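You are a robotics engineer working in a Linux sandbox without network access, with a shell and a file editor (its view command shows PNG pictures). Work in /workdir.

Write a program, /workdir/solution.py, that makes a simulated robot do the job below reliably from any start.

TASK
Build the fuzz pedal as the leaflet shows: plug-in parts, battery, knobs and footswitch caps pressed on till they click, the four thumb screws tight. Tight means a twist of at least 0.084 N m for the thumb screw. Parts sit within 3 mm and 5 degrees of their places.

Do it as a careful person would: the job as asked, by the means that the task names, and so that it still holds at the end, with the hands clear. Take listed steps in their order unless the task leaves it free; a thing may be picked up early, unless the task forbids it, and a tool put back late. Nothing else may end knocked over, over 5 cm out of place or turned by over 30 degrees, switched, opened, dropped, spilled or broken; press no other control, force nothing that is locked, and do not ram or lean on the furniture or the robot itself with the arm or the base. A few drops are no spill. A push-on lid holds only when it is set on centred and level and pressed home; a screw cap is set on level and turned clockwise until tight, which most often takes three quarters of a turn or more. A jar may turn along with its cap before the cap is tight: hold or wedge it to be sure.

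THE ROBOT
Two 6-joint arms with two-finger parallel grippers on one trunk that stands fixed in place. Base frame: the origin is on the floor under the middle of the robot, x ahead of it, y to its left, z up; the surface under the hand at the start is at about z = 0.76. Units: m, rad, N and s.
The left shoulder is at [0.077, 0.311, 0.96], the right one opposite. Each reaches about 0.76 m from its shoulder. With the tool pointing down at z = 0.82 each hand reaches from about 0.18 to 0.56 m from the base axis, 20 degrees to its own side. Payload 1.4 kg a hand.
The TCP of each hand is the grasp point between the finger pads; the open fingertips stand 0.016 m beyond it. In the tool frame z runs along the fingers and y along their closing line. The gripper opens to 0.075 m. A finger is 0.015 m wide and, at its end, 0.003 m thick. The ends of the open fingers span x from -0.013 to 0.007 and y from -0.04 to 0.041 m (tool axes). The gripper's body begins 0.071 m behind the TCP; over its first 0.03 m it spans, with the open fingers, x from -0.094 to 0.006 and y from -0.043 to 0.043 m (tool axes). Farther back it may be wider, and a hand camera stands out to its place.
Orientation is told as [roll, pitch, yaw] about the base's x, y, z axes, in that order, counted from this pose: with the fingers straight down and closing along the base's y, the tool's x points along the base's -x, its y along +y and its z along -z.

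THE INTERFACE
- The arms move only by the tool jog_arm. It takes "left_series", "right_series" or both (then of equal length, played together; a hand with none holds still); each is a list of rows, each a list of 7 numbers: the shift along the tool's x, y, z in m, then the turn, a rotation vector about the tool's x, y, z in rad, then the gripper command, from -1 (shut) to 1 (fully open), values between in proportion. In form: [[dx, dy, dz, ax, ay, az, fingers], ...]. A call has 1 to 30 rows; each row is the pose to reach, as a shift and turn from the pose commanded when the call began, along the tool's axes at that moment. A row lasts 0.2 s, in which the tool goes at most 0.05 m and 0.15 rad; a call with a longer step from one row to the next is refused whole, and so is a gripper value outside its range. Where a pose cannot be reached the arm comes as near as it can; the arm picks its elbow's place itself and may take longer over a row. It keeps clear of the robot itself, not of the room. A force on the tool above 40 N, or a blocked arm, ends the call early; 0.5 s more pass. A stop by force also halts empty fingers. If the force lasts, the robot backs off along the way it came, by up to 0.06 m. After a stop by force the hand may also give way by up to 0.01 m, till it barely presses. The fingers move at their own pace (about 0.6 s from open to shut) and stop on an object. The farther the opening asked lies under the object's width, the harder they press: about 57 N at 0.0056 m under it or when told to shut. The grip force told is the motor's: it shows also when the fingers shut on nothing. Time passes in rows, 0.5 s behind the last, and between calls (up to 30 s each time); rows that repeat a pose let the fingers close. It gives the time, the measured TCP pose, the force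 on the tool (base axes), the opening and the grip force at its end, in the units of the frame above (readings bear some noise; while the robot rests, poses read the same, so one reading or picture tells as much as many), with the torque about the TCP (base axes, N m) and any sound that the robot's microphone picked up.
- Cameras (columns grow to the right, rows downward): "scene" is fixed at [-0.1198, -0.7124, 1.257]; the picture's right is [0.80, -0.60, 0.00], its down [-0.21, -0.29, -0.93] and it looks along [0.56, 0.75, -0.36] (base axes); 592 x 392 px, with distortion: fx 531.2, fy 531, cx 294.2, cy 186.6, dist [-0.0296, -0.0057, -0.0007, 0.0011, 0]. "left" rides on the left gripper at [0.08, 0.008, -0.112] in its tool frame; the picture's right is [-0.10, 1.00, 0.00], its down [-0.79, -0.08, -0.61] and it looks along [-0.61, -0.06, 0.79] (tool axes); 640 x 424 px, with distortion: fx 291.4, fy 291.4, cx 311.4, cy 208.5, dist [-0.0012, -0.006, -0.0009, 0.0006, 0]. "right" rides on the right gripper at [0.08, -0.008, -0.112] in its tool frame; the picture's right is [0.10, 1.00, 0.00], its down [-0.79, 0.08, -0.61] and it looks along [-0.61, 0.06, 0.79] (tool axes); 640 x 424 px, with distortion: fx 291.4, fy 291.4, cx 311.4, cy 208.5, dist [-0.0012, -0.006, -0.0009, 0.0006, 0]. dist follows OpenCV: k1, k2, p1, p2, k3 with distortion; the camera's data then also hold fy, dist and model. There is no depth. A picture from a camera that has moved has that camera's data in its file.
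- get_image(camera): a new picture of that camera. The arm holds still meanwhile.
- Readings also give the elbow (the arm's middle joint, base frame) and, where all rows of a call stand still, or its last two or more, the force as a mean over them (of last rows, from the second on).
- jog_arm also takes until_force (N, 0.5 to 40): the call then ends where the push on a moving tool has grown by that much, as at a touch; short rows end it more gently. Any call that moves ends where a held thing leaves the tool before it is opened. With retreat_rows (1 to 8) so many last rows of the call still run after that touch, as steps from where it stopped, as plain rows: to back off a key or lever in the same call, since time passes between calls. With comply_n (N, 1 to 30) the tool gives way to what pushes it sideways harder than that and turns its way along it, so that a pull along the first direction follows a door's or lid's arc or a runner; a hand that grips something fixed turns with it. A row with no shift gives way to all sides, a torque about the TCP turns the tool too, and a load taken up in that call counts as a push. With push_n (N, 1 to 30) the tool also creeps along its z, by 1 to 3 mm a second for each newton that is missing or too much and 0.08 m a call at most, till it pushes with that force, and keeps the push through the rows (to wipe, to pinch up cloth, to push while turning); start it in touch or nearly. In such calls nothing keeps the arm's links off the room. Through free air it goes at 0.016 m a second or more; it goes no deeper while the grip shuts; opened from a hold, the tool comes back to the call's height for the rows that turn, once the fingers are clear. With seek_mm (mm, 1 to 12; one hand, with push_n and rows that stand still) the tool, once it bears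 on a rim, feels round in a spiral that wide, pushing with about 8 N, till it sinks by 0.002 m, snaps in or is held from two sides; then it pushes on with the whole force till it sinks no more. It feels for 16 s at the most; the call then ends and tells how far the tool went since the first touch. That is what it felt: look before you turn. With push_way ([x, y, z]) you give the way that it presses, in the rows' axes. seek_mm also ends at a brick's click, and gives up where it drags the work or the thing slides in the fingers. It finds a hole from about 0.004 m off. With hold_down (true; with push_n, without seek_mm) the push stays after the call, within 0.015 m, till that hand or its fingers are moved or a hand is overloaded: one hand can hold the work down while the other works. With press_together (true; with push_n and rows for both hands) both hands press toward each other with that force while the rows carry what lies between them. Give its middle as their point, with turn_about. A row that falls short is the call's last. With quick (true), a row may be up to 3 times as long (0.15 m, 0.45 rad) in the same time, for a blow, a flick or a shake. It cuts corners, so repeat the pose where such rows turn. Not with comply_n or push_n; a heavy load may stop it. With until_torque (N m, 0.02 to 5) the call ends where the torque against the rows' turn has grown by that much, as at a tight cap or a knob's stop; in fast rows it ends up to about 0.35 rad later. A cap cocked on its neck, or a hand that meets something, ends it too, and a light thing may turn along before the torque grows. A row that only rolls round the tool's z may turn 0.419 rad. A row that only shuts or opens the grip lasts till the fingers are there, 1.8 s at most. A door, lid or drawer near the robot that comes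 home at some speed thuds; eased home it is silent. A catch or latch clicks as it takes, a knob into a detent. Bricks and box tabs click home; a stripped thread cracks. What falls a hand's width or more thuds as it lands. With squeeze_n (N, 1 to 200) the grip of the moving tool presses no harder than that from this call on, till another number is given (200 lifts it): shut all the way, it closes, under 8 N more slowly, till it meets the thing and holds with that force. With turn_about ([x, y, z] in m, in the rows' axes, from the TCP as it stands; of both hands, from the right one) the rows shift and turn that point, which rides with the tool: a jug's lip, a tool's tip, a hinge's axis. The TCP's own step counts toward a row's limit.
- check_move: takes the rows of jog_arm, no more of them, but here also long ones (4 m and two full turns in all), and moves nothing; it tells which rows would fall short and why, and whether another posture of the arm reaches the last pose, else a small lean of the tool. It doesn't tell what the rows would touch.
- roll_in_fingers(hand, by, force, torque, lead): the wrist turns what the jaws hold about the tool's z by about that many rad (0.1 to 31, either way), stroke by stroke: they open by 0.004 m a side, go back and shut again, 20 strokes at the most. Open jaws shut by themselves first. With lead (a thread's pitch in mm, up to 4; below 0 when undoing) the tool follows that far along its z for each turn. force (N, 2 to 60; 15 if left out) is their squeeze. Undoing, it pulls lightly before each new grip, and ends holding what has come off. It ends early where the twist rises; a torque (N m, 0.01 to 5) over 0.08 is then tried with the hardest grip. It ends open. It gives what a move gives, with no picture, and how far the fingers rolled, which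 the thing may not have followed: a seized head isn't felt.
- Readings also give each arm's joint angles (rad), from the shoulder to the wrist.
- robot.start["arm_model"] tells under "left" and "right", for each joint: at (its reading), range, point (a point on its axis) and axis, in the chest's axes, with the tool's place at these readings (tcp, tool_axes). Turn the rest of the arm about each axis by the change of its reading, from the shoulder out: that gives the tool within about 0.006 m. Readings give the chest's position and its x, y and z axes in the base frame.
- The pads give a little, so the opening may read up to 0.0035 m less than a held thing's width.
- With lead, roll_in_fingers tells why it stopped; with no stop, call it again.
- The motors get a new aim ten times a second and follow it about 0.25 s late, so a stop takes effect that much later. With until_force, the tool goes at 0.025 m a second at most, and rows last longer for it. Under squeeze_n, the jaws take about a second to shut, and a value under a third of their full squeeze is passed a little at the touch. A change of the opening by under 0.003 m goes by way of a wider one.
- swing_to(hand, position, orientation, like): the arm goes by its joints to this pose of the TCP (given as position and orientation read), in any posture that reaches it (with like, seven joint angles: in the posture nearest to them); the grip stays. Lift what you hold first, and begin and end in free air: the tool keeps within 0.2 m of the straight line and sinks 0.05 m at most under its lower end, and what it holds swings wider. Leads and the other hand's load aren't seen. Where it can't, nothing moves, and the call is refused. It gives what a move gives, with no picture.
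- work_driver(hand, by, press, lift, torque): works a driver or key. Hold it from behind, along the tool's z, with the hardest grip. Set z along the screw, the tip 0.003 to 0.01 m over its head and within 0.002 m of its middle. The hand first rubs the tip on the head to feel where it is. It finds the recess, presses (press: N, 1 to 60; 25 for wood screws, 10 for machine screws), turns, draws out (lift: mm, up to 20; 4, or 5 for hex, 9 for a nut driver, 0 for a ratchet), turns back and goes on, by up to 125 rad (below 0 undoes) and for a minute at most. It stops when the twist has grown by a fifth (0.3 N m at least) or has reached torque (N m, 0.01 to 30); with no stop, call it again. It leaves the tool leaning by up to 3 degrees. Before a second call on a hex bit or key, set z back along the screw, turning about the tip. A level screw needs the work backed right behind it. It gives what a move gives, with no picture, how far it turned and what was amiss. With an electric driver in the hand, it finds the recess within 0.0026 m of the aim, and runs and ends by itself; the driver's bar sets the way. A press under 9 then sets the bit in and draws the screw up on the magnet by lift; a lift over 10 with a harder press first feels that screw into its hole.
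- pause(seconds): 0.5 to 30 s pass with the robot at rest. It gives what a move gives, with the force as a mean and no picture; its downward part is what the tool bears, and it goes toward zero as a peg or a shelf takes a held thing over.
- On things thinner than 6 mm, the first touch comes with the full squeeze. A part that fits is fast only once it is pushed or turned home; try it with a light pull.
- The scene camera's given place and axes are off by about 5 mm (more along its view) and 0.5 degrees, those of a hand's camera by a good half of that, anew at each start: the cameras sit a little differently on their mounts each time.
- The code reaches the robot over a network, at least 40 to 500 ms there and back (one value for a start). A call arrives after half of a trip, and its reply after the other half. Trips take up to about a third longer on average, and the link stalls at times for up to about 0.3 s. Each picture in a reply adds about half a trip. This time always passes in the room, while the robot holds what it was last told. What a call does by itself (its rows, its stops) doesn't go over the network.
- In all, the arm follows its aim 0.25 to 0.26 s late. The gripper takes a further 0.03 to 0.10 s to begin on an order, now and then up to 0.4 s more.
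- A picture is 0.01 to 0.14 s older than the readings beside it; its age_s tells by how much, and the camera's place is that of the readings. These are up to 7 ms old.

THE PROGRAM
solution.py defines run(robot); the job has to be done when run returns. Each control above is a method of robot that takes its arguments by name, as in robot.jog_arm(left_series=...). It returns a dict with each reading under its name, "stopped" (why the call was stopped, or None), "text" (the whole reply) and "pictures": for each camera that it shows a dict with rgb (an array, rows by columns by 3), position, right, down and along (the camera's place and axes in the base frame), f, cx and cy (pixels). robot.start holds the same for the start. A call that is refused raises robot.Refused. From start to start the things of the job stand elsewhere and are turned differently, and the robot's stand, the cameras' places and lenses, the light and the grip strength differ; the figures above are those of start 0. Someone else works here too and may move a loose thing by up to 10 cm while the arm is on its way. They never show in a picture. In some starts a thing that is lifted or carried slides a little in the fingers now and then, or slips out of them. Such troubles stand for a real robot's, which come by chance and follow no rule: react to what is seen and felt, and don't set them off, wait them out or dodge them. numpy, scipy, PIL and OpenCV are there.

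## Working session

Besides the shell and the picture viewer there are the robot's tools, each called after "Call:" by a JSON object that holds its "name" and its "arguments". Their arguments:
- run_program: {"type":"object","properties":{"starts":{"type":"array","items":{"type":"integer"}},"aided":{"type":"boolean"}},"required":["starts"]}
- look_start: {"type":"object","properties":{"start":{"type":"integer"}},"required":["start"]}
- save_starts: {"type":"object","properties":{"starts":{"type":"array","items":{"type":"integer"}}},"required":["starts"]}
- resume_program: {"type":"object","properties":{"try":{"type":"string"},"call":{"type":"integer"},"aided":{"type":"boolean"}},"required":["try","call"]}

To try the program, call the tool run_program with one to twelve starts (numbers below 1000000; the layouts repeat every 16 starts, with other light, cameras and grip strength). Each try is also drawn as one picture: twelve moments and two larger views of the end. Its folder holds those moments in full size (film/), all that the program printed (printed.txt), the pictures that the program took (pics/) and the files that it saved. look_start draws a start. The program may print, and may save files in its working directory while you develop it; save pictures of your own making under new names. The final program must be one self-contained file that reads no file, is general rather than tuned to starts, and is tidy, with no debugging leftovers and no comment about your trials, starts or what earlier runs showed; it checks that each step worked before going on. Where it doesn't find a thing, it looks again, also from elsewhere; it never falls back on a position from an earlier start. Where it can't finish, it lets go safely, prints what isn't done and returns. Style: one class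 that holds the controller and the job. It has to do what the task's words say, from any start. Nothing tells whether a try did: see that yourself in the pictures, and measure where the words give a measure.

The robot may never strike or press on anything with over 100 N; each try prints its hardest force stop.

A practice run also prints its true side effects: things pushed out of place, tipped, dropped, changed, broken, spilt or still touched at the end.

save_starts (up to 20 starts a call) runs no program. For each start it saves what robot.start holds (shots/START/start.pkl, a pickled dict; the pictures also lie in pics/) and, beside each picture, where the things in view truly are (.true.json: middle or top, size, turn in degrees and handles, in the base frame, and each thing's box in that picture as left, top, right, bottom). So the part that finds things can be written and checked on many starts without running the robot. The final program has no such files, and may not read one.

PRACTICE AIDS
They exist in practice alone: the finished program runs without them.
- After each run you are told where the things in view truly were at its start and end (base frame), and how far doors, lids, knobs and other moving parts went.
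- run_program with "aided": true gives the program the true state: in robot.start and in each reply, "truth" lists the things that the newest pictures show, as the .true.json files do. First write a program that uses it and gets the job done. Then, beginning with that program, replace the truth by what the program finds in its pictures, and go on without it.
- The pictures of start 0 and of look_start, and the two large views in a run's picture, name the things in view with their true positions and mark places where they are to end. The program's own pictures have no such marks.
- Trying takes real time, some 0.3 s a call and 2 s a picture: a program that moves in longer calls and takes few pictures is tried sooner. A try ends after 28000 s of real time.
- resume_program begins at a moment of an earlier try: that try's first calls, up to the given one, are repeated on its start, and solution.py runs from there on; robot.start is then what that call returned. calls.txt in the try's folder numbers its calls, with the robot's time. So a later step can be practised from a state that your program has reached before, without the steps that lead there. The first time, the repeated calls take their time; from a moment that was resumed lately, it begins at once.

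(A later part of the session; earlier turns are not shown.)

```bash
cd /workdir/dev; python3 - <<'E'
from ed import *
sub('c_kit','''        return make_shape(cylinder(0, 0, radius, 5.6, height, colour) + cylinder(0, 0, 2.8, 0, 5.6))''','''        return make_shape(cylinder(0, 0, radius, 5.3, height, colour) + cylinder(0, 0, 2.4, 0, 5.3, "pins"))''',
'can(4.75, 13.9, "silver")','can(4.85, 14.2, "silver")','((0, 0, 9.75), (0, 4.75, 4.15), "")','((0, 0, 9.75), (0, 4.85, 4.2), "")')
E
time python3 t22.py '019*' transistor capacitor | sort -V | cut -c4-
```

```text
_start0/ca96.pkl capacitor 3 m36 s0.70 c0.72 [559.  99. 784.] t1 | rival 21 t175 d23
_start0/ca139.pkl capacitor 3 m42 s0.76 c0.78 [594. 266. 784.] t1 | rival 26 t178 d23
_start0/ca306.pkl transistor 3 m15 s0.44 c0.50 [483. 148. 782.] t1 | rival 6 t90 d12
_start0/ca344.pkl transistor 3 m5 s0.38 c0.32 [492. 255. 783.] t13 | rival 2 t91 d10
_start0/ca366.pkl transistor 3 m2 s0.25 c0.42 [500. 260. 787.] t90 | rival 1 t1 d10
_start0/ca372.pkl transistor 3 m10 s0.45 c0.47 [489. 254. 781.] t0 | rival 8 t90 d13
_start0/ca379.pkl transistor 3 m13 s0.43 c0.32 [557. 218. 782.] t1 | rival 3 t180 d15
_start3/ca85.pkl capacitor 3 m33 s0.52 c0.70 [476. 107. 789.] t91 | rival 28 t87 d23
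_start3/ca110.pkl capacitor 3 m40 s0.50 c0.81 [371. 201. 764.] t89 | rival 26 t91 d23
_start3/ca131.pkl capacitor 3 m34 s0.50 c0.70 [371. 200. 763.] t90 | rival 26 t90 d24
_start3/ca154.pkl capacitor 3 m35 s0.48 c0.71 [369. 201. 763.] t90 | rival 26 t90 d23
_start3/ca176.pkl capacitor 3 m33 s0.47 c0.69 [369. 200. 763.] t89 | rival 24 t91 d24
_start3/ca191.pkl capacitor 3 m-25 s0.07 c0.00 [365. 201. 763.] t89
_start3/ca197.pkl capacitor 3 m31 s0.40 c0.75 [311. 252. 764.] t89 | rival 18 t1 d13
_start3/ca203.pkl capacitor 3 m40 s0.54 c0.77 [311. 252. 764.] t89 | rival 30 t90 d23
_start3/ca228.pkl capacitor 3 m42 s0.52 c0.80 [371. 199. 763.] t88 | rival 32 t91 d23
_start3/ca251.pkl capacitor 3 m42 s0.53 c0.80 [371. 200. 763.] t87 | rival 33 t91 d23
_start3/ca275.pkl capacitor 3 m35 s0.50 c0.71 [368. 200. 763.] t90 | rival 28 t90 d24
_start3/ca298.pkl capacitor 3 m36 s0.49 c0.73 [369. 201. 763.] t90 | rival 29 t90 d24
_start3/ca307.pkl capacitor 3 m34 s0.67 c0.67 [569. 156. 784.] t1 | rival 24 t178 d23
_start3/ca427.pkl transistor 3 m21 s0.53 c0.57 [477. 185. 783.] t1 | rival 7 t87 d14
_start3/ca466.pkl transistor 3 m18 s0.51 c0.52 [542. 173. 782.] t1 | rival 6 t179 d15
_start9/ca86.pkl capacitor 3 m33 s0.61 c0.73 [481. 256. 784.] t2 | rival 21 t179 d23
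_start9/ca121.pkl capacitor 3 m30 s0.62 c0.60 [547.  97. 784.] t1 | rival 18 t176 d23
_start9/ca245.pkl transistor 3 m18 s0.33 c0.56 [500. 228. 789.] t92 | rival 8 t1 d13
_start9/ca268.pkl transistor 3 m19 s0.36 c0.58 [370. 200. 763.] t90 | rival 11 t1 d11
_start9/ca291.pkl transistor 3 m17 s0.35 c0.57 [374. 206. 763.] t92 | rival 4 t3 d10
_start9/ca310.pkl transistor 3 m15 s0.44 c0.60 [576. 259. 781.] t1 | rival 4 t180 d14
_start10/ca95.pkl capacitor 3 m33 s0.69 c0.60 [476.  98. 784.] t1 | rival 23 t174 d23
_start10/ca132.pkl capacitor 3 m26 s0.58 c0.63 [657. 102. 782.] t3 | rival 19 t177 d23
_start10/ca476.pkl transistor 3 m5 s0.30 c0.18 [513. 152. 781.] t1 | rival 1 t9 d10
_start10/ca482.pkl transistor 3 m7 s0.15 c0.44 [514. 103. 781.] t0 | rival 5 t96 d12
_start10/ca489.pkl transistor 3 m15 s0.33 c0.52 [509. 108. 786.] t91 | rival 9 t0 d12
_start10/ca495.pkl transistor 3 m10 s0.20 c0.43 [509. 108. 785.] t90 | rival 4 t90 d48
_start10/ca502.pkl transistor 3 m14 s0.31 c0.51 [509. 109. 787.] t92 | rival 8 t0 d13
_start10/ca508.pkl transistor 3 m7 s0.46 c0.21 [506. 172. 784.] t83 | rival 3 t0 d18
_start10/ca514.pkl transistor 3 m2 s0.16 c0.26 [492. 141. 784.] t90 | rival 2 t0 d74
_start10/ca520.pkl transistor 3 m5 s-0.08 c0.49 [676. 115. 783.] t90 | rival 3 t0 d57
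_start10/ca526.pkl transistor 3 m4 s0.11 c0.69 [701. 269. 775.] t167 | rival 3 t13 d14
_start10/ca533.pkl transistor 3 m5 s0.29 c0.67 [698. 267. 761.] t12 | rival 4 t5 d6
_start10/ca540.pkl transistor 3 m2 s0.21 c0.47 [692. 268. 762.] t17 | rival -4 t9 d27
_start10/ca546.pkl transistor 3 m1 s0.28 c0.24 [503. 216. 786.] t78 | rival 1 t0 d7
_start10/ca552.pkl transistor 3 m-1 s0.22 c0.00 [493.   6. 754.] t0 | rival -1 t0 d98
_start10/ca558.pkl transistor 3 m2 s0.15 c0.22 [431.  75. 760.] t90 | rival 2 t90 d13
_start10/ca564.pkl transistor 3 m-1 s0.18 c0.02 [642.  79. 756.] t0 | rival -2 t20 d39
_start10/ca570.pkl transistor 3 m5 s0.06 c0.43 [521. 330. 755.] t1 | rival 2 t1 d21
_start10/ca577.pkl transistor 3 m8 s0.16 c0.57 [524. 330. 754.] t0 | rival 5 t90 d9
_start10/ca583.pkl transistor 3 m2 s0.29 c0.12 [344. 181. 754.] t0 | rival 0 t0 d132
_start10/ca589.pkl transistor 3 m12 s0.16 c0.61 [523. 330. 755.] t1 | rival 8 t90 d10
_start10/ca596.pkl transistor 3 m11 s0.17 c0.64 [523. 330. 756.] t1 | rival 10 t91 d9
_start10/ca623.pkl transistor 3 m24 s0.51 c0.69 [583. 103. 781.] t3 | rival 6 t179 d14
_start10/ca646.pkl transistor 3 m18 s0.52 c0.54 [298. 169. 757.] t1 | rival 0 t88 d11
_start10/ca670.pkl transistor 3 m17 s0.54 c0.47 [300. 169. 757.] t2 | rival 3 t170 d16
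_start10/ca694.pkl transistor 3 m18 s0.53 c0.49 [301. 169. 756.] t2 | rival 2 t175 d17
_start10/ca717.pkl transistor 3 m18 s0.54 c0.47 [298. 170. 756.] t3 | rival 2 t177 d16
real	1m20.845s
user	1m47.589s
sys	0m44.119s
```

```bash
cd /workdir/dev; cat > /tmp/e2.py <<'E'
import sys; sys.path.insert(0,'/workdir/dev')
from ed import *
sub('c_const','''# The space beside a tray's''','''COLUMN = np.array([(0.095 * np.cos(angle), 0.095 * np.sin(angle), 0.1) for angle in np.arange(0, 360, 15) * DEG])
# The space beside a tray's''','''# Where, about the place''','''# Where a part is set down between two grips: on the table, well out or close in, or on the near half of its tray.
RESTS = ((0.39, 0.2), (0.3, 0.27), (0.5, 0.2))
# Where, about the place''')
sub('g_handle','''                   if hand.tray.pose is not None]
''','''                   if hand.tray.pose is not None] + [hand.arm.base + COLUMN for hand in self.hands]
''')
cut('g_handle','    def rate_places','    def viewpoints','''    def rate_places(self, hand, grips, chosen, places, maps, room, open_maps=None):
        """For each of a thing's places and each chosen grip, how well the hand holds it there, with that room to open."""
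        places = np.array(places)
        rises = np.einsum("pi,gij->pgj", places[:, 2, :3], grips.poses[:, :3, 1:3])
        where, which = np.nonzero(chosen & (np.abs(rises[..., 0]) < 0.45) & (rises[..., 1] < -0.5))
        tools, widths = places[where] @ grips.poses[which], grips.widths[which]
        rates = self.rate(hand, tools, np.minimum(widths + room, WIDEST), maps if open_maps is None else open_maps)
        good = np.isfinite(rates)
        rates[good] = (rates[good] + self.rate(hand, shifted(tools[good], -UP * MM), widths[good] - MM, maps)) / 2
        scores = np.full(rises.shape[:2], -np.inf)
        scores[where, which] = rates
        return scores

    def rests(self, hand, thing, near, turns):
        """Poses with these turns in which the thing stands on a bare patch near that point, if there is one."""
        deck = hand.tray if near[0] > 0.45 else self.table
        heights = self.height_maps(thing)[0] - deck.pose[2, 3]
        spots = np.array(list(itertools.product(np.arange(-0.03, 0.035, 0.005), np.arange(-0.12, 0.125, 0.005))))
        cells = tuple(((spots + near * np.sign(hand.arm.base[:2]) - MAP_CORNER) / MM).astype(int).T)
        bare, borne = (cv2.distanceTransform(each.astype(np.uint8), cv2.DIST_L2, 3)[cells] * MM - thing.shape.reach
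                       for each in (heights < 2.5 * MM, heights > -2.5 * MM))
        worth = np.where((bare > 0) & (borne > 0), 3 * np.minimum(bare, 0.07) - np.abs(spots) @ (2, 1), -np.inf)
        spot = np.r_[spots[worth.argmax()] + near * np.sign(hand.arm.base[:2]), deck.pose[2, 3]]
        return [frame(spot - np.r_[each[:2] @ thing.shape.middle, (thing.shape.skin @ each[2]).min()], each)
                for each in turns if np.isfinite(worth).any()]

    def plan(self, hand, thing, places):
        """A grip with which the thing can be taken to one of the places, or else to a rest on the way there."""
        grips, maps = grips_for(thing.name), self.height_maps(thing)
        for room, open_maps in ((9 * MM, self.height_maps()), (6 * MM, maps), (3 * MM, maps)):
            taking = self.rate_places(hand, grips, True, [thing.pose], maps, room, open_maps)[0] + grips.firmness
            if np.isfinite(taking).any():
                break
        else:
            raise Setback(f"the {thing.name} lies where it cannot be gripped")
        upright = grips.poses[:, 2, 2] < -np.cos(MOST_LEAN)
        scores = taking + self.rate_places(hand, grips, np.isfinite(taking) & upright, places, maps, 5 * MM)
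        direct = np.isfinite(scores).any()
        if not direct:
            lots = np.random.default_rng(0).random(len(taking))
            some = (lots < 4000 / len(taking)) | np.isfinite(taking) & (lots < 600 / np.isfinite(taking).sum())
            leaving = self.rate_places(hand, grips, some & upright, places[::len(places) // 8 + 1], maps, 5 * MM).max(0)
            turns = [about_z(yaw * DEG) for yaw in range(0, 360, 20)]
            turns += [] if thing.name in DECKS else [each for each in resting_turns(thing.name) if abs(each[2, 2]) < 0.5]
            places = [place for near in RESTS for place in self.rests(hand, thing, near, turns)]
            holds = self.rate_places(hand, grips, some, places, maps, 9 * MM) + grips.firmness - 4
            for regrip in range(3):
                onward = (holds + leaving).max(1, keepdims=True)
                leaving = np.maximum(leaving, (holds + onward).max(0))
            scores = taking + holds + onward
        if not np.isfinite(scores).any():
            raise Setback(f"no grip takes the {thing.name} where it is to go")
        place, index = np.unravel_index(scores.argmax(), scores.shape)
        return Record(tool=grips.poses[index], width=grips.widths[index], contact=grips.contacts[index], room=room,
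                      direct=direct, choice=place, place=places[place])

''')
sub('g_handle','''    def viewpoints(self, hand, thing, count, pose=None):
        """Poses of the tool from which its camera sees the thing well, each from another side."""
        pose = thing.pose if pose is None else pose
        point = apply(pose, thing.shape.middle)''','''    def viewpoints(self, hand, thing, count, skip=0):
        """Poses of the tool from which its camera sees the thing well, each from another side, but for the best few."""
        point = apply(thing.pose, thing.shape.middle)''','points = apply(pose, thing.shape.skin[::','points = apply(thing.pose, thing.shape.skin[::',
'''        for _ in range(min(count, len(tools))):''','''        for _ in range(min(skip + count, len(tools))):''','sorted(tools[chosen], key','sorted(tools[chosen[skip:]], key')
cut('g_handle','    def inspect','    def tour','''    def inspect(self, hand, thing):
        """Looks at a small loose thing from close by and works out afresh how it rests; tells whether it is there."""
        point, views = apply(thing.pose, thing.shape.middle), []
        for attempt in range(2):
            views += self.tour(hand, self.viewpoints(hand, thing, 3, len(views)))
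            fits = self.candidates(thing, views, point[:2], [0.006 + thing.shape.reach / 2] * 2, [thing.pose])
            if not fits or fits[0].merit < LEAST_MERIT / 2:
                return False
            best, = fits[:1]
            rivals = [fit.merit for fit in fits if fit.pose[:3, 2] @ best.pose[:3, 2] < 0.8]
            if best.merit > max(SURE_MERIT, max(rivals, default=0) + 5):
                break
        if best.merit < LEAST_MERIT or best.tinted < LEAST_TINTED or best.support < LEAST_SUPPORT - 0.13:
            return False
        self.put(thing, self.table, best.pose, best.doubt + doubt(5, 0.3, 0, 20))
        self.take_in(views[-1], thing, best)
        return thing.name != "knob" or tilt_of(thing.pose) > 60 * DEG or self.read_pointer(thing, views)

'''.replace('best, = fits[:1]','best = fits[0]'))
sub('g_handle','opening = min(grip.width + 9 * MM, WIDEST)','opening = min(grip.width + grip.room, WIDEST)',
'''        if not -4 * MM < hand.width - grip.width < 0.5 * MM:
''','''        if not -4 * MM < hand.width - grip.width < 0.5 * MM:
            thing.tilt = 90 * DEG * (tilt_of(thing.pose) < 45 * DEG)
''','''        self.let_go(hand, self.table)

''','''        self.let_go(hand, self.table)
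        thing.tilt = tilt_of(place)

''')
cut('g_handle','    def aim','    def press(','''    def aim(self, hand):
        """Looks at the held part and tells whether the pedal shows where it was."""
        self.check_hold(hand)
        return any(self.views[-1].fits.get(id(thing), Record(taken=False)).taken for thing in self.known(*LANDMARKS)
                   if thing is self.pedal or thing.parent is self.pedal)

    def enter(self, hand, seat):
        """Brings the held part over its seat and lowers it past each rim on the way in."""
        self.clicked = False
        self.travel(hand, self.hold_over(hand, seat, seat.rims[0] + 12 * MM))
        if not self.aim(hand):
            raise Setback("the pedal is not where it was")
        self.line_up(hand, seat, seat.rims[0] + 4 * MM)
        for rim in seat.rims:
            self.pass_rim(hand, seat, rim)

    def pass_rim(self, hand, seat, rim):
        """Lowers the held part and presses it in; where it meets the rim at that height, it tries again close by."""
        thing = hand.held
        for offset in PECKS:
            self.aim(hand)
            stuck = self.miss(seat, thing)[2] < rim - MM
            if not stuck:
                self.line_up(hand, seat, rim + 1.8 * MM, offset)
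            self.glide(hand, self.hold_over(hand, seat, rim - 4 * MM, offset), pace=0.001, learning=0)
            if self.miss(seat, thing)[2] > rim - seat.bite:
                self.press(hand, thing.pose[:3, 3], seat.nudges)
            if not self.clicked and (stuck or self.miss(seat, thing)[2] < rim - seat.bite):
                if not seat.forces:
                    return
                self.glide(hand, shifted(hand.pose, -UP * (self.miss(seat, thing)[2] + 2 * MM)), pace=0.002, learning=0)
                self.press(hand, thing.pose[:3, 3], seat.forces)
            if self.clicked or stuck:
                return
            self.glide(hand, shifted(hand.pose, UP * 4 * MM), pace=0.002, learning=0)
        raise Setback(f"the {thing.name} does not go in")

''')
E
python3 /tmp/e2.py; cat > t25.py <<'E'
"""planner chains from random resting poses"""
from runner import *
from multiprocessing import Pool
def world(side):
    b=thaw('/workdir/runs/019_start3/ck79.pkl' if side=='left' else '/workdir/runs/019_start2/ck227.pkl'); old=b.inner+b.outer
    b.prepare()
    if side=='right':
        b.right.plate.name='pedal'; b.right.plate.shape=b.shapes['pedal']
        for t in [b.enclosure,b.left.plate]+b.left.parts: t.pose=None
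    return b
def one(job):
    side,name,kind,seed=job; b=world(side); h=getattr(b,side); rg=np.random.default_rng(seed)
    seat=next(s for s in b.inner+b.outer if s.name==name); t=next(t for t in h.parts if t.name==name)
    R=[r for r in resting_turns(name) if {'up':r[2,2]>0.9,'side':abs(r[2,2])<0.5 and abs(r[2,1])<0.5,'end':abs(r[2,1])>0.9,'down':r[2,2]<-0.9}[kind]][0]; R=about_z(rg.uniform(0,6.3))@R
    while True:
        p=np.r_[h.tray.pose[:2,3]+rg.uniform(-0.085,0.085,2),0]; p[2]=b.ground(p[None])[0]-(t.shape.skin@R[2]).min()
        P=frame(p,R)
        if all(gap_between(o.shape,o.pose,t.shape,shifted(P,UP*0.004*('tray' in o.name)),0.003)>=0.003 for o in b.others(t)): break
    b.put(t,b.table,P,doubt(1,1,1,1)); out=[]; t0=time.time()
    for k in range(5):
        try: g=b.plan(h,t,[seat.base.pose@p for p in seat.places])
        except Setback as e: out.append('FAIL '+str(e)[-22:]); break
        A=t.pose@g.tool; B=g.place@g.tool; out.append(f'{np.arccos(-A[2,2])/DEG:.0f}>{np.arccos(-B[2,2])/DEG:.0f}'+('' if g.direct else f'@{g.place[0,3]:.2f}t{tilt_of(g.place)/DEG:.0f}')+('' if g.room>0.008 else ' tight'))
        if g.direct: break
        b.put(t,b.table,nudged(g.place,np.r_[rg.normal(0,0.0015,2),0,0,0,rg.normal(0,0.07)]),doubt(1,1,1,1))
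    print(name,kind,(p[:2]*1000).round(),*out,f'{time.time()-t0:.0f}s',flush=True)
jobs=[('left',n,k,s) for n,k in (('capacitor','side'),('transistor','side'),('chip','side'),('relay','side'),('relay','end'),('chip','end'),('chip','down'),('capacitor','down'),('transistor','down')) for s in range(3)]
jobs+=[('right',n,k,s) for n in ('screw','knob','cap') for k in ('side','down') for s in range(2)]
if len(sys.argv)>1: jobs=[j for j in jobs if j[1] in sys.argv[1:]]
if __name__=='__main__':
  with Pool(2) as p: p.map(one,jobs,1)
E
time python3 t25.py 2>&1 | sort | tail -45
```

```text
  File "/workdir/dev/t25.py", line 31, in <module>
"""
"""
/workdir/dev/t25.py:23: RuntimeWarning: invalid value encountered in arccos
The above exception was the direct cause of the following exception:
Traceback (most recent call last):
Traceback (most recent call last):
ValueError: matmul: Input operand 0 does not have enough dimensions (has 0, gufunc core with signature (n?,k),(k,m?)->(n?,m?) requires 1)
ValueError: matmul: Input operand 0 does not have enough dimensions (has 0, gufunc core with signature (n?,k),(k,m?)->(n?,m?) requires 1)
cap down [ 621. -201.] FAIL e it cannot be gripped 0s
cap down [ 627. -280.] FAIL e it cannot be gripped 0s
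cap side [ 468. -166.] 54>37 0s
cap side [ 627. -280.] 30>30@0.51t90 52>37 6s
capacitor down [528. 105.] FAIL e it cannot be gripped 0s
capacitor down [606. 130.] FAIL e it cannot be gripped 0s
capacitor down [644. 122.] FAIL e it cannot be gripped 0s
capacitor side [528. 105.] FAIL itor where it is to go 8s
capacitor side [596. 170.] FAIL e it cannot be gripped 0s
capacitor side [644. 122.] FAIL e it cannot be gripped 0s
chip down [528. 105.] FAIL e it cannot be gripped 0s
chip down [606. 130.] FAIL e it cannot be gripped 0s
chip down [644. 122.] FAIL e it cannot be gripped 0s
chip end [528. 105.] 52>37@0.30t0 nan>0 12s
chip end [606. 130.] 30>30@0.30t90 37>52@0.51t0 0>0 20s
chip end [644. 122.] FAIL e it cannot be gripped 0s
chip side [528. 105.] 33>38 0s
chip side [606. 130.] FAIL e it cannot be gripped 0s
chip side [644. 122.] 40>30@0.38t0 0>0 8s
multiprocessing.pool.RemoteTraceback: 
relay end [528. 105.] 52>37@0.30t0 nan>0 9s
relay end [606. 130.] 30>30@0.29t90 37>52@0.51t0 0>0 21s
relay end [644. 122.] FAIL e it cannot be gripped 0s
relay side [528. 105.] 15>15@0.52t90 52>38@0.30t0 0>0 15s
relay side [596. 170.] FAIL e it cannot be gripped 0s
relay side [644. 122.] 37>37@0.52t90 52>38@0.30t0 0>0 16s
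screw down [ 468. -166.] FAIL e it cannot be gripped 0s
screw down [ 627. -280.] FAIL e it cannot be gripped 0s
screw side [ 468. -166.] FAIL crew where it is to go 7s
screw side [ 627. -280.] FAIL crew where it is to go 7s
transistor down [528. 105.] FAIL e it cannot be gripped 0s
transistor down [606. 130.] FAIL e it cannot be gripped 0s
transistor down [644. 122.] FAIL e it cannot be gripped 0s
transistor side [528. 105.] FAIL stor where it is to go 6s
transistor side [606. 130.] FAIL e it cannot be gripped 0s
transistor side [644. 122.] FAIL e it cannot be gripped 0s
real	1m15.339s
user	2m3.031s
sys	0m20.144s
```

```bash
cd /workdir/dev; cat > /tmp/e3.py <<'E'
import sys; sys.path.insert(0,'/workdir/dev')
from ed import *
cut('c_kit','# Where a thing is pinched',None,'''# Where a thing is pinched: the middle and half size of a box, and the axes along which the fingers may close on it.
# A round thing is pinched across from any side, or by its ends.
HANDLES = {
    "enclosure": [((-57.5, 0, 27), (1.5, 4, 8), "x"), ((-25, 71, 27), (4, 1.5, 8), "y"), ((-25, -71, 27), (4, 1.5, 8), "y")],
    "board": [((22.6, 0, 5.5), (5.7, 5.7, 5.5), "xy")], "battery": [((0, 0, 8.5), (12.7, 24.3, 8.5), "xy")],
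    "panel": [((0, 0, 10), (2, 29.7, 10), "xy")], "pedal": [((0, 0, 10), (2, 29.7, 10), "xy")],
    "chip": [((0, 0, 8.45), (5.35, 9.85, 2.75), "xy")], "relay": [((0, 0, 11.45), (5.35, 9.85, 5.75), "xy")],
    "capacitor": [((0, 0, 11.85), (0, 5.3, 6.25), "round"), ((0, 0, 9.05), (2, 9.05, 2), "ends")],
    "transistor": [((0, 0, 9.75), (0, 4.85, 4.2), "round"), ((0, 0, 7.1), (2, 7.1, 2), "ends")],
    "screw": [((0, 0, 13.85), (0, 6.3, 4.25), "round"), ((0, 0, 9.05), (1.6, 9.05, 1.6), "ends")],
    "knob": [((0, 0, 8.6), (0, 10.2, 8.6), "round"), ((0, 0, 8.65), (6, 8.65, 6), "ends")],
    "cap": [((0, 0, 5.5), (0, 10.8, 5.5), "round"), ((0, 0, 5.5), (6.5, 5.5, 6.5), "ends")]}
HANDLE_YAWS = {"x": (90, 270), "y": (0, 180), "xy": (0, 90, 180, 270), "round": range(0, 360, 15), "ends": (0, 180)}


@functools.cache
def grips_for(name):
    """The tool's poses in the thing's frame that pinch a handle, each with its width, firmness and middle of contact."""
    poses, widths, firmness, contacts = [], [], [], []
    most = 60 if name in DECKS else 180
    for middle, half, axes in HANDLES[name]:
        for yaw in HANDLE_YAWS[axes]:
            across, width = half[1::-1] if axes != "round" and yaw % 180 else half[:2]
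            face = np.array(list(itertools.product(np.linspace(-across, across, 13 if across else 1), [0],
                                                   np.linspace(-half[2], half[2], 25))))
            leans, us, zs = np.reshape(np.meshgrid(np.arange(-most, most + 1, 7.5), np.arange(-4, 5, 1 + (across > 0)),
                                                   np.arange(-half[2] - 3, half[2] + 4, max(half[2] / 4.5, 1))), (3, -1))
            rotations = leaning(0 * leans, leans * DEG)
            origins = np.c_[us, 0 * us, zs] - rotations @ (2, 0, FINGER_END - 4)
            x, _, z = np.moveaxis((face - origins[:, None]) @ rotations, -1, 0)
            touching = (z < FINGER_END - 0.8) & (z > -10) & (x < 6.4) & (x > np.maximum(-12, 0.7 * (z - FINGER_END) - 4.3))
            weights = touching / (touching.sum(1, keepdims=True) + 1e-9)
            centres = weights @ face
            spreads = np.sqrt((weights * np.square(face - centres[:, None]).sum(2)).sum(1))
            good = (spreads > 1.0) & ((us % 2 == 0) | (np.abs(leans) > 45))
            place = frame(np.array(middle) * MM, (ON_END if axes == "ends" else np.eye(3)) @ about_z(yaw * DEG))
            poses.append(place @ frame(origins[good] * MM, rotations[good]))
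            widths.append(np.full(good.sum(), 2 * width * MM))
            firmness.append((np.minimum(spreads / 3, 1.2) - np.abs(centres[:, 0]) / 8 - (axes == "ends"))[good])
            contacts.append(apply(place, centres[good] * MM))
    return Record(poses=np.vstack(poses), widths=np.hstack(widths), firmness=np.hstack(firmness), contacts=np.vstack(contacts))
''')
sub('c_const','FINGERTIPS =','ON_END = np.array([[0.0, 0, -1], [-1, 0, 0], [0, 1, 0]])\nFINGERTIPS =')
sub('g_handle','''            lots = np.random.default_rng(0).random(len(taking))
            some = (lots < 4000 / len(taking)) | np.isfinite(taking) & (lots < 600 / np.isfinite(taking).sum())
''','''            some = (np.abs(grips.poses[:, :3, 1]).max(1) > 0.99) & (grips.firmness > -0.6)
            some[np.argsort(-taking)[:200]] = True
''','if not HANDLES[thing.name][0][2]:','if HANDLES[thing.name][0][2] == "round" and abs(grip.tool[2, 1]) < 0.5:')
E
python3 /tmp/e3.py; sed -i 's/np.arccos(-A\[2,2\])/np.arccos(min(1,-A[2,2]))/; s/np.arccos(-B\[2,2\])/np.arccos(min(1,-B[2,2]))/' t25.py; python3 -c "
from runner import *
for n in HANDLES: t0=time.time(); print(n,len(grips_for(n).widths),f'{time.time()-t0:.1f}',end='; ')
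"; time python3 t25.py > /tmp/o.txt 2>&1; grep -v "^ " /tmp/o.txt | sort | tail -45; grep -B8 -m1 Error /tmp/o.txt
```

```text
enclosure 6582 0.3; board 5068 0.2; battery 12606 0.9; panel 4116 0.1; pedal 4116 0.1; chip 12536 0.6; relay 14542 1.2; capacitor 112422 0.5; transistor 115182 0.9; screw 114734 0.7; knob 107114 0.9; cap 113876 0.8; 

"""
"""
The above exception was the direct cause of the following exception:
Traceback (most recent call last):
Traceback (most recent call last):
ValueError: matmul: Input operand 0 does not have enough dimensions (has 0, gufunc core with signature (n?,k),(k,m?)->(n?,m?) requires 1)
ValueError: matmul: Input operand 0 does not have enough dimensions (has 0, gufunc core with signature (n?,k),(k,m?)->(n?,m?) requires 1)
cap down [ 621. -201.] FAIL  cap where it is to go 23s
cap down [ 627. -280.] FAIL  cap where it is to go 22s
cap side [ 468. -166.] 54>37 1s
cap side [ 627. -280.] 30>30@0.51t90 52>37 26s
capacitor down [528. 105.] FAIL itor where it is to go 59s
capacitor down [606. 130.] FAIL itor where it is to go 41s
capacitor down [644. 122.] FAIL itor where it is to go 63s
capacitor side [528. 105.] FAIL itor where it is to go 24s
capacitor side [596. 170.] FAIL itor where it is to go 21s
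capacitor side [644. 122.] FAIL itor where it is to go 24s
chip down [528. 105.] 52>37@0.30t90 37>52@0.51t0 0>0 43s
chip down [606. 130.] FAIL chip where it is to go 22s
chip down [644. 122.] FAIL chip where it is to go 21s
chip end [528. 105.] 52>37@0.30t0 0>0 15s
chip end [606. 130.] 30>30@0.30t90 37>52@0.51t0 0>0 47s
chip end [644. 122.] FAIL e it cannot be gripped 0s
chip side [528. 105.] 33>38 1s
chip side [606. 130.] FAIL e it cannot be gripped 0s
chip side [644. 122.] 40>30@0.38t0 0>0 17s
multiprocessing.pool.RemoteTraceback: 
relay end [528. 105.] 52>37@0.30t0 0>0 18s
relay end [606. 130.] 30>30@0.29t90 37>52@0.51t0 8>7 39s
relay end [644. 122.] FAIL e it cannot be gripped 0s
relay side [528. 105.] 15>15@0.52t90 52>38@0.38t0 0>0 38s
relay side [596. 170.] FAIL e it cannot be gripped 0s
relay side [644. 122.] 37>37@0.52t90 52>38@0.38t0 0>0 41s
screw down [ 468. -166.] FAIL crew where it is to go 27s
screw down [ 627. -280.] FAIL crew where it is to go 26s
screw side [ 468. -166.] FAIL crew where it is to go 33s
screw side [ 627. -280.] FAIL crew where it is to go 36s
transistor down [528. 105.] FAIL stor where it is to go 34s
transistor down [606. 130.] FAIL stor where it is to go 27s
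transistor down [644. 122.] FAIL stor where it is to go 31s
transistor side [528. 105.] FAIL stor where it is to go 19s
transistor side [606. 130.] FAIL stor where it is to go 16s
transistor side [644. 122.] FAIL e it cannot be gripped 0s
    result = (True, func(*args, **kwds))
                    ~~~~^^^^^^^^^^^^^^^
    return list(map(*args))
  File "/workdir/dev/t25.py", line 21, in one
    try: g=b.plan(h,t,[seat.base.pose@p for p in seat.places])
                       ~~~~~~~~~~~~~~^~
ValueError: matmul: Input operand 0 does not have enough dimensions (has 0, gufunc core with signature (n?,k),(k,m?)->(n?,m?) requires 1)
real	7m22.382s
user	8m54.209s
sys	5m8.611s
```

```bash
cd /workdir/dev; cat > /tmp/e4.py <<'E'
import sys; sys.path.insert(0,'/workdir/dev')
from ed import *
sub('c_kit','''"round": range(0, 360, 15), "ends": (0, 180)}''','''"round": (0,), "ends": (0, 180)}''',
'''    most = 60 if name in DECKS else 180
    for middle, half, axes in HANDLES[name]:
''','''    for middle, half, axes in HANDLES[name]:
        most = 60 if name in DECKS else 0 if axes == "ends" else 180
''','across, width = half[1::-1] if axes != "round" and yaw % 180 else half[:2]','across, width = half[1::-1] if yaw % 180 else half[:2]',
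'''np.arange(-4, 5, 1 + (across > 0))''','''np.arange(-4, 5, 2 if across else 1)''',
'''good = (spreads > 1.0) & ((us % 2 == 0) | (np.abs(leans) > 45))''','good = spreads > 1.0',
'''firmness=np.hstack(firmness), contacts=np.vstack(contacts))''','''firmness=np.hstack(firmness), contacts=np.vstack(contacts),
                  spins=frame(rotation=about_z(np.arange(0, 360, 15 if HANDLES[name][0][2] == "round" else 360) * DEG)))''',
'''"""The tool's poses in the thing's frame that pinch a handle, each with its width, firmness and middle of contact."""''',
'''"""The tool's poses in the thing's frame that pinch a handle, each with its width, firmness and middle of contact.

    They hold just as well after each of the spins about a round thing's axis.
    """''')
cut('g_handle','    def plan','    def viewpoints','''    def plan(self, hand, thing, goals):
        """A grip with which the thing can be taken to one of the goals, or else to a rest on the way there."""
        grips, maps, pointed = grips_for(thing.name), self.height_maps(thing), thing.name == "knob"
        for room, open_maps in ((9 * MM, self.height_maps()), (6 * MM, maps), (3 * MM, maps)):
            taking = self.rate_places(hand, grips, True, thing.pose @ grips.spins, maps, room, open_maps) + grips.firmness
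            if np.isfinite(taking).any():
                break
        else:
            raise Setback(f"the {thing.name} lies where it cannot be gripped")
        places = (np.array(goals)[:, None] @ grips.spins).reshape(-1, 4, 4)
        upright = grips.poses[:, 2, 2] < -np.cos(25 * DEG if pointed else MOST_LEAN)
        leaving = self.rate_places(hand, grips, upright, places, maps, 5 * MM)
        scores = leaving + (taking if pointed else taking.max(0))
        direct = np.isfinite(scores).any()
        if not direct:
            turns = [about_z(yaw * DEG) for yaw in range(0, 360, 20)]
            lying = [] if thing.name in DECKS else [each for each in resting_turns(thing.name) if abs(each[2, 2]) < 0.5]
            turns += lying + [each @ about_z(np.pi) for each in lying if len(grips.spins) > 1]
            places = [place for near in RESTS for place in self.rests(hand, thing, near, turns)]
            holds = self.rate_places(hand, grips, grips.firmness > -0.7, places, maps, 9 * MM) + grips.firmness - 4
            leaving = leaving.max(0)
            for regrip in range(3):
                onward = (holds + leaving).max(1, keepdims=True)
                leaving = np.maximum(leaving, (holds + onward).max(0))
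            scores = taking.max(0) + holds + onward
        if not np.isfinite(scores).any():
            raise Setback(f"no grip takes the {thing.name} where it is to go")
        place, index = np.unravel_index(scores.argmax(), scores.shape)
        spin = grips.spins[place if direct and pointed else taking[:, index].argmax()]
        return Record(tool=spin @ grips.poses[index], width=grips.widths[index], contact=apply(spin, grips.contacts[index]),
                      room=room, direct=direct, place=places[place] @ inverse(spin))

''')
E
python3 /tmp/e4.py; cat > t26.py <<'E'
from t25 import *
name=sys.argv[1]; side='left' if name in KIT['left'] else 'right'
b=world(side); h=getattr(b,side); t=next(t for t in h.parts if t.name==name); g=grips_for(name); maps=b.height_maps(t); print(len(g.widths))
lean=np.round(np.arctan2(g.poses[:,0,2],-g.poses[:,2,2])/DEG,1)
for near in RESTS+((0.47,0.2),(0.44,0.2)):
    for tag,turns in (('up',[about_z(y*DEG) for y in range(0,360,20)]),('ly',[r for r in resting_turns(name) if abs(r[2,2])<0.5])):
        t0=time.time(); P=b.rests(h,t,near,turns); H=b.rate_places(h,g,True,P,maps,9*MM); ok=np.isfinite(H).any(0)&(np.abs(g.poses[:,1,1])>0.9)
        print(near,(P[0][:3,3]*1000).round(),tag,sorted(set(lean[ok]))[:1],sorted(set(lean[ok]))[-1:],f'{time.time()-t0:.1f}s')
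        for L in ((-45,-37.5,37.5,45,52.5) if tag=='up' else (-37.5,-45,-52.5,-127.5,-135,-142.5)):
            k=ok&(lean==L)
            if k.any(): print('     ',L,k.sum(),'contact z',g.contacts[k,2].min()*1000,g.contacts[k,2].max()*1000,'firm',g.firmness[k].max().round(2))
E
python3 t26.py capacitor
```

```text
5197
(0.39, 0.2) [375. 200. 758.] up [np.float64(-37.5)] [np.float64(52.5)] 2.2s
      -37.5 60 contact z 10.28750000017361 16.537499999330358 firm 1.2
      37.5 69 contact z 11.85 16.537499999330358 firm 1.2
      45 69 contact z 11.85 16.537499999330358 firm 1.2
      52.5 2 contact z 16.27708333277995 16.537499999330358 firm 0.4
(0.39, 0.2) [366. 200. 763.] ly [np.float64(60.0)] [np.float64(135.0)] 0.6s
(0.3, 0.27) [300. 270. 758.] up [np.float64(-37.5)] [np.float64(52.5)] 1.5s
      -37.5 60 contact z 10.28750000017361 16.537499999330358 firm 1.2
      37.5 69 contact z 11.85 16.537499999330358 firm 1.2
      45 69 contact z 11.85 16.537499999330358 firm 1.2
      52.5 2 contact z 16.27708333277995 16.537499999330358 firm 0.4
(0.3, 0.27) [291. 270. 763.] ly [np.float64(60.0)] [np.float64(135.0)] 1.0s
(0.5, 0.2) [510. 205. 783.] up [np.float64(-37.5)] [np.float64(60.0)] 1.1s
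      -37.5 46 contact z 11.85 16.537499999330358 firm 1.2
      37.5 60 contact z 11.85 16.537499999330358 firm 1.2
      45 60 contact z 11.85 16.537499999330358 firm 1.2
      52.5 58 contact z 11.85 16.537499999330358 firm 1.2
(0.5, 0.2) [501. 205. 789.] ly [np.float64(60.0)] [np.float64(127.5)] 0.3s
(0.47, 0.2) [475. 205. 783.] up [np.float64(-37.5)] [np.float64(60.0)] 0.9s
      -37.5 5 contact z 15.495833333001894 16.27708333277995 firm 0.55
      37.5 60 contact z 11.85 16.537499999330358 firm 1.2
      45 60 contact z 11.85 16.537499999330358 firm 1.2
      52.5 57 contact z 11.85 16.537499999330358 firm 1.2
(0.47, 0.2) [466. 205. 789.] ly [np.float64(75.0)] [np.float64(127.5)] 0.4s
(0.44, 0.2) [410. 200. 758.] up [np.float64(-37.5)] [np.float64(52.5)] 1.5s
      -37.5 60 contact z 10.28750000017361 16.537499999330358 firm 1.2
      37.5 69 contact z 11.85 16.537499999330358 firm 1.2
      45 69 contact z 11.85 16.537499999330358 firm 1.2
      52.5 2 contact z 16.27708333277995 16.537499999330358 firm 0.4
(0.44, 0.2) [401. 200. 763.] ly [np.float64(60.0)] [np.float64(135.0)] 0.6s
```

```bash
cd /workdir; ls; ls src dev; wc -l src/*.py; cat dev/build.py; cat solution.py | head
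```

```text
cache
dev
pics
runs
shots
solution.py
src
src_bak_018
src_bak_020
src_bak_021
start0
v
dev:
__pycache__
a_geom.py
align.py
armfit.py
base.py
build.py
c1.py
cam.py
e1.py
e2.py
e3.py
ed.py
f1.py
f2.py
f3.py
f4.py
fake.py
g1.py
g2.py
g3.py
g4.py
k1.py
kin.py
last.py
m1.py
m2.py
m3.py
m4.py
m5.py
mont.py
orth.py
prof.py
rp.py
runner.py
sf.py
sfm.py
shapefit.py
snap19.py
t1.py
t10.py
t11.py
t12.py
t13.py
t14.py
t15.py
t16.py
t17.py
t18.py
t19.py
t2.py
t20.py
t21.py
t22.py
t23.py
t24.py
t25.py
t26.py
t3.py
t4.py
t5.py
t6.py
t7.py
t8.py
t9.py
tr.py
truth.py
u1.py
u2.py
u3.py
u4.py
u5.py
views11.pkl
views15.pkl
views3.pkl
vis.py
x1.py
x10.py
x11.py
x2.py
x3.py
x4.py
x5.py
x6.py
x7.py
x8.py
x9.py
zoom.py

src:
a_geom.py
b_sight.py
c_const.py
c_kit.py
d_belief.py
e_find.py
f_move.py
g_handle.py
h_job.py
  283 src/a_geom.py
  169 src/b_sight.py
   48 src/c_const.py
  169 src/c_kit.py
  235 src/d_belief.py
  197 src/e_find.py
  142 src/f_move.py
  283 src/g_handle.py
  212 src/h_job.py
 1738 total
import glob,os,sys,types
ORDER=['a_geom','b_sight','c_const','c_kit','d_belief','e_find','f_move','g_handle','h_job']
def text(): return ''.join(open(f'/workdir/src/{n}.py').read() for n in ORDER if os.path.exists(f'/workdir/src/{n}.py'))
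def load():
    m=types.ModuleType('prog'); sys.modules['prog']=m
    for_tb=f'/tmp/prog_{os.getpid()}.py'; t=text(); open(for_tb,'w').write(t)
    exec(compile(t,for_tb,'exec'),m.__dict__); return m
if __name__=='__main__': open('/workdir/solution.py','w').write(text())
import sys
sys.path.insert(0,'/workdir/dev')
from x11 import run
```

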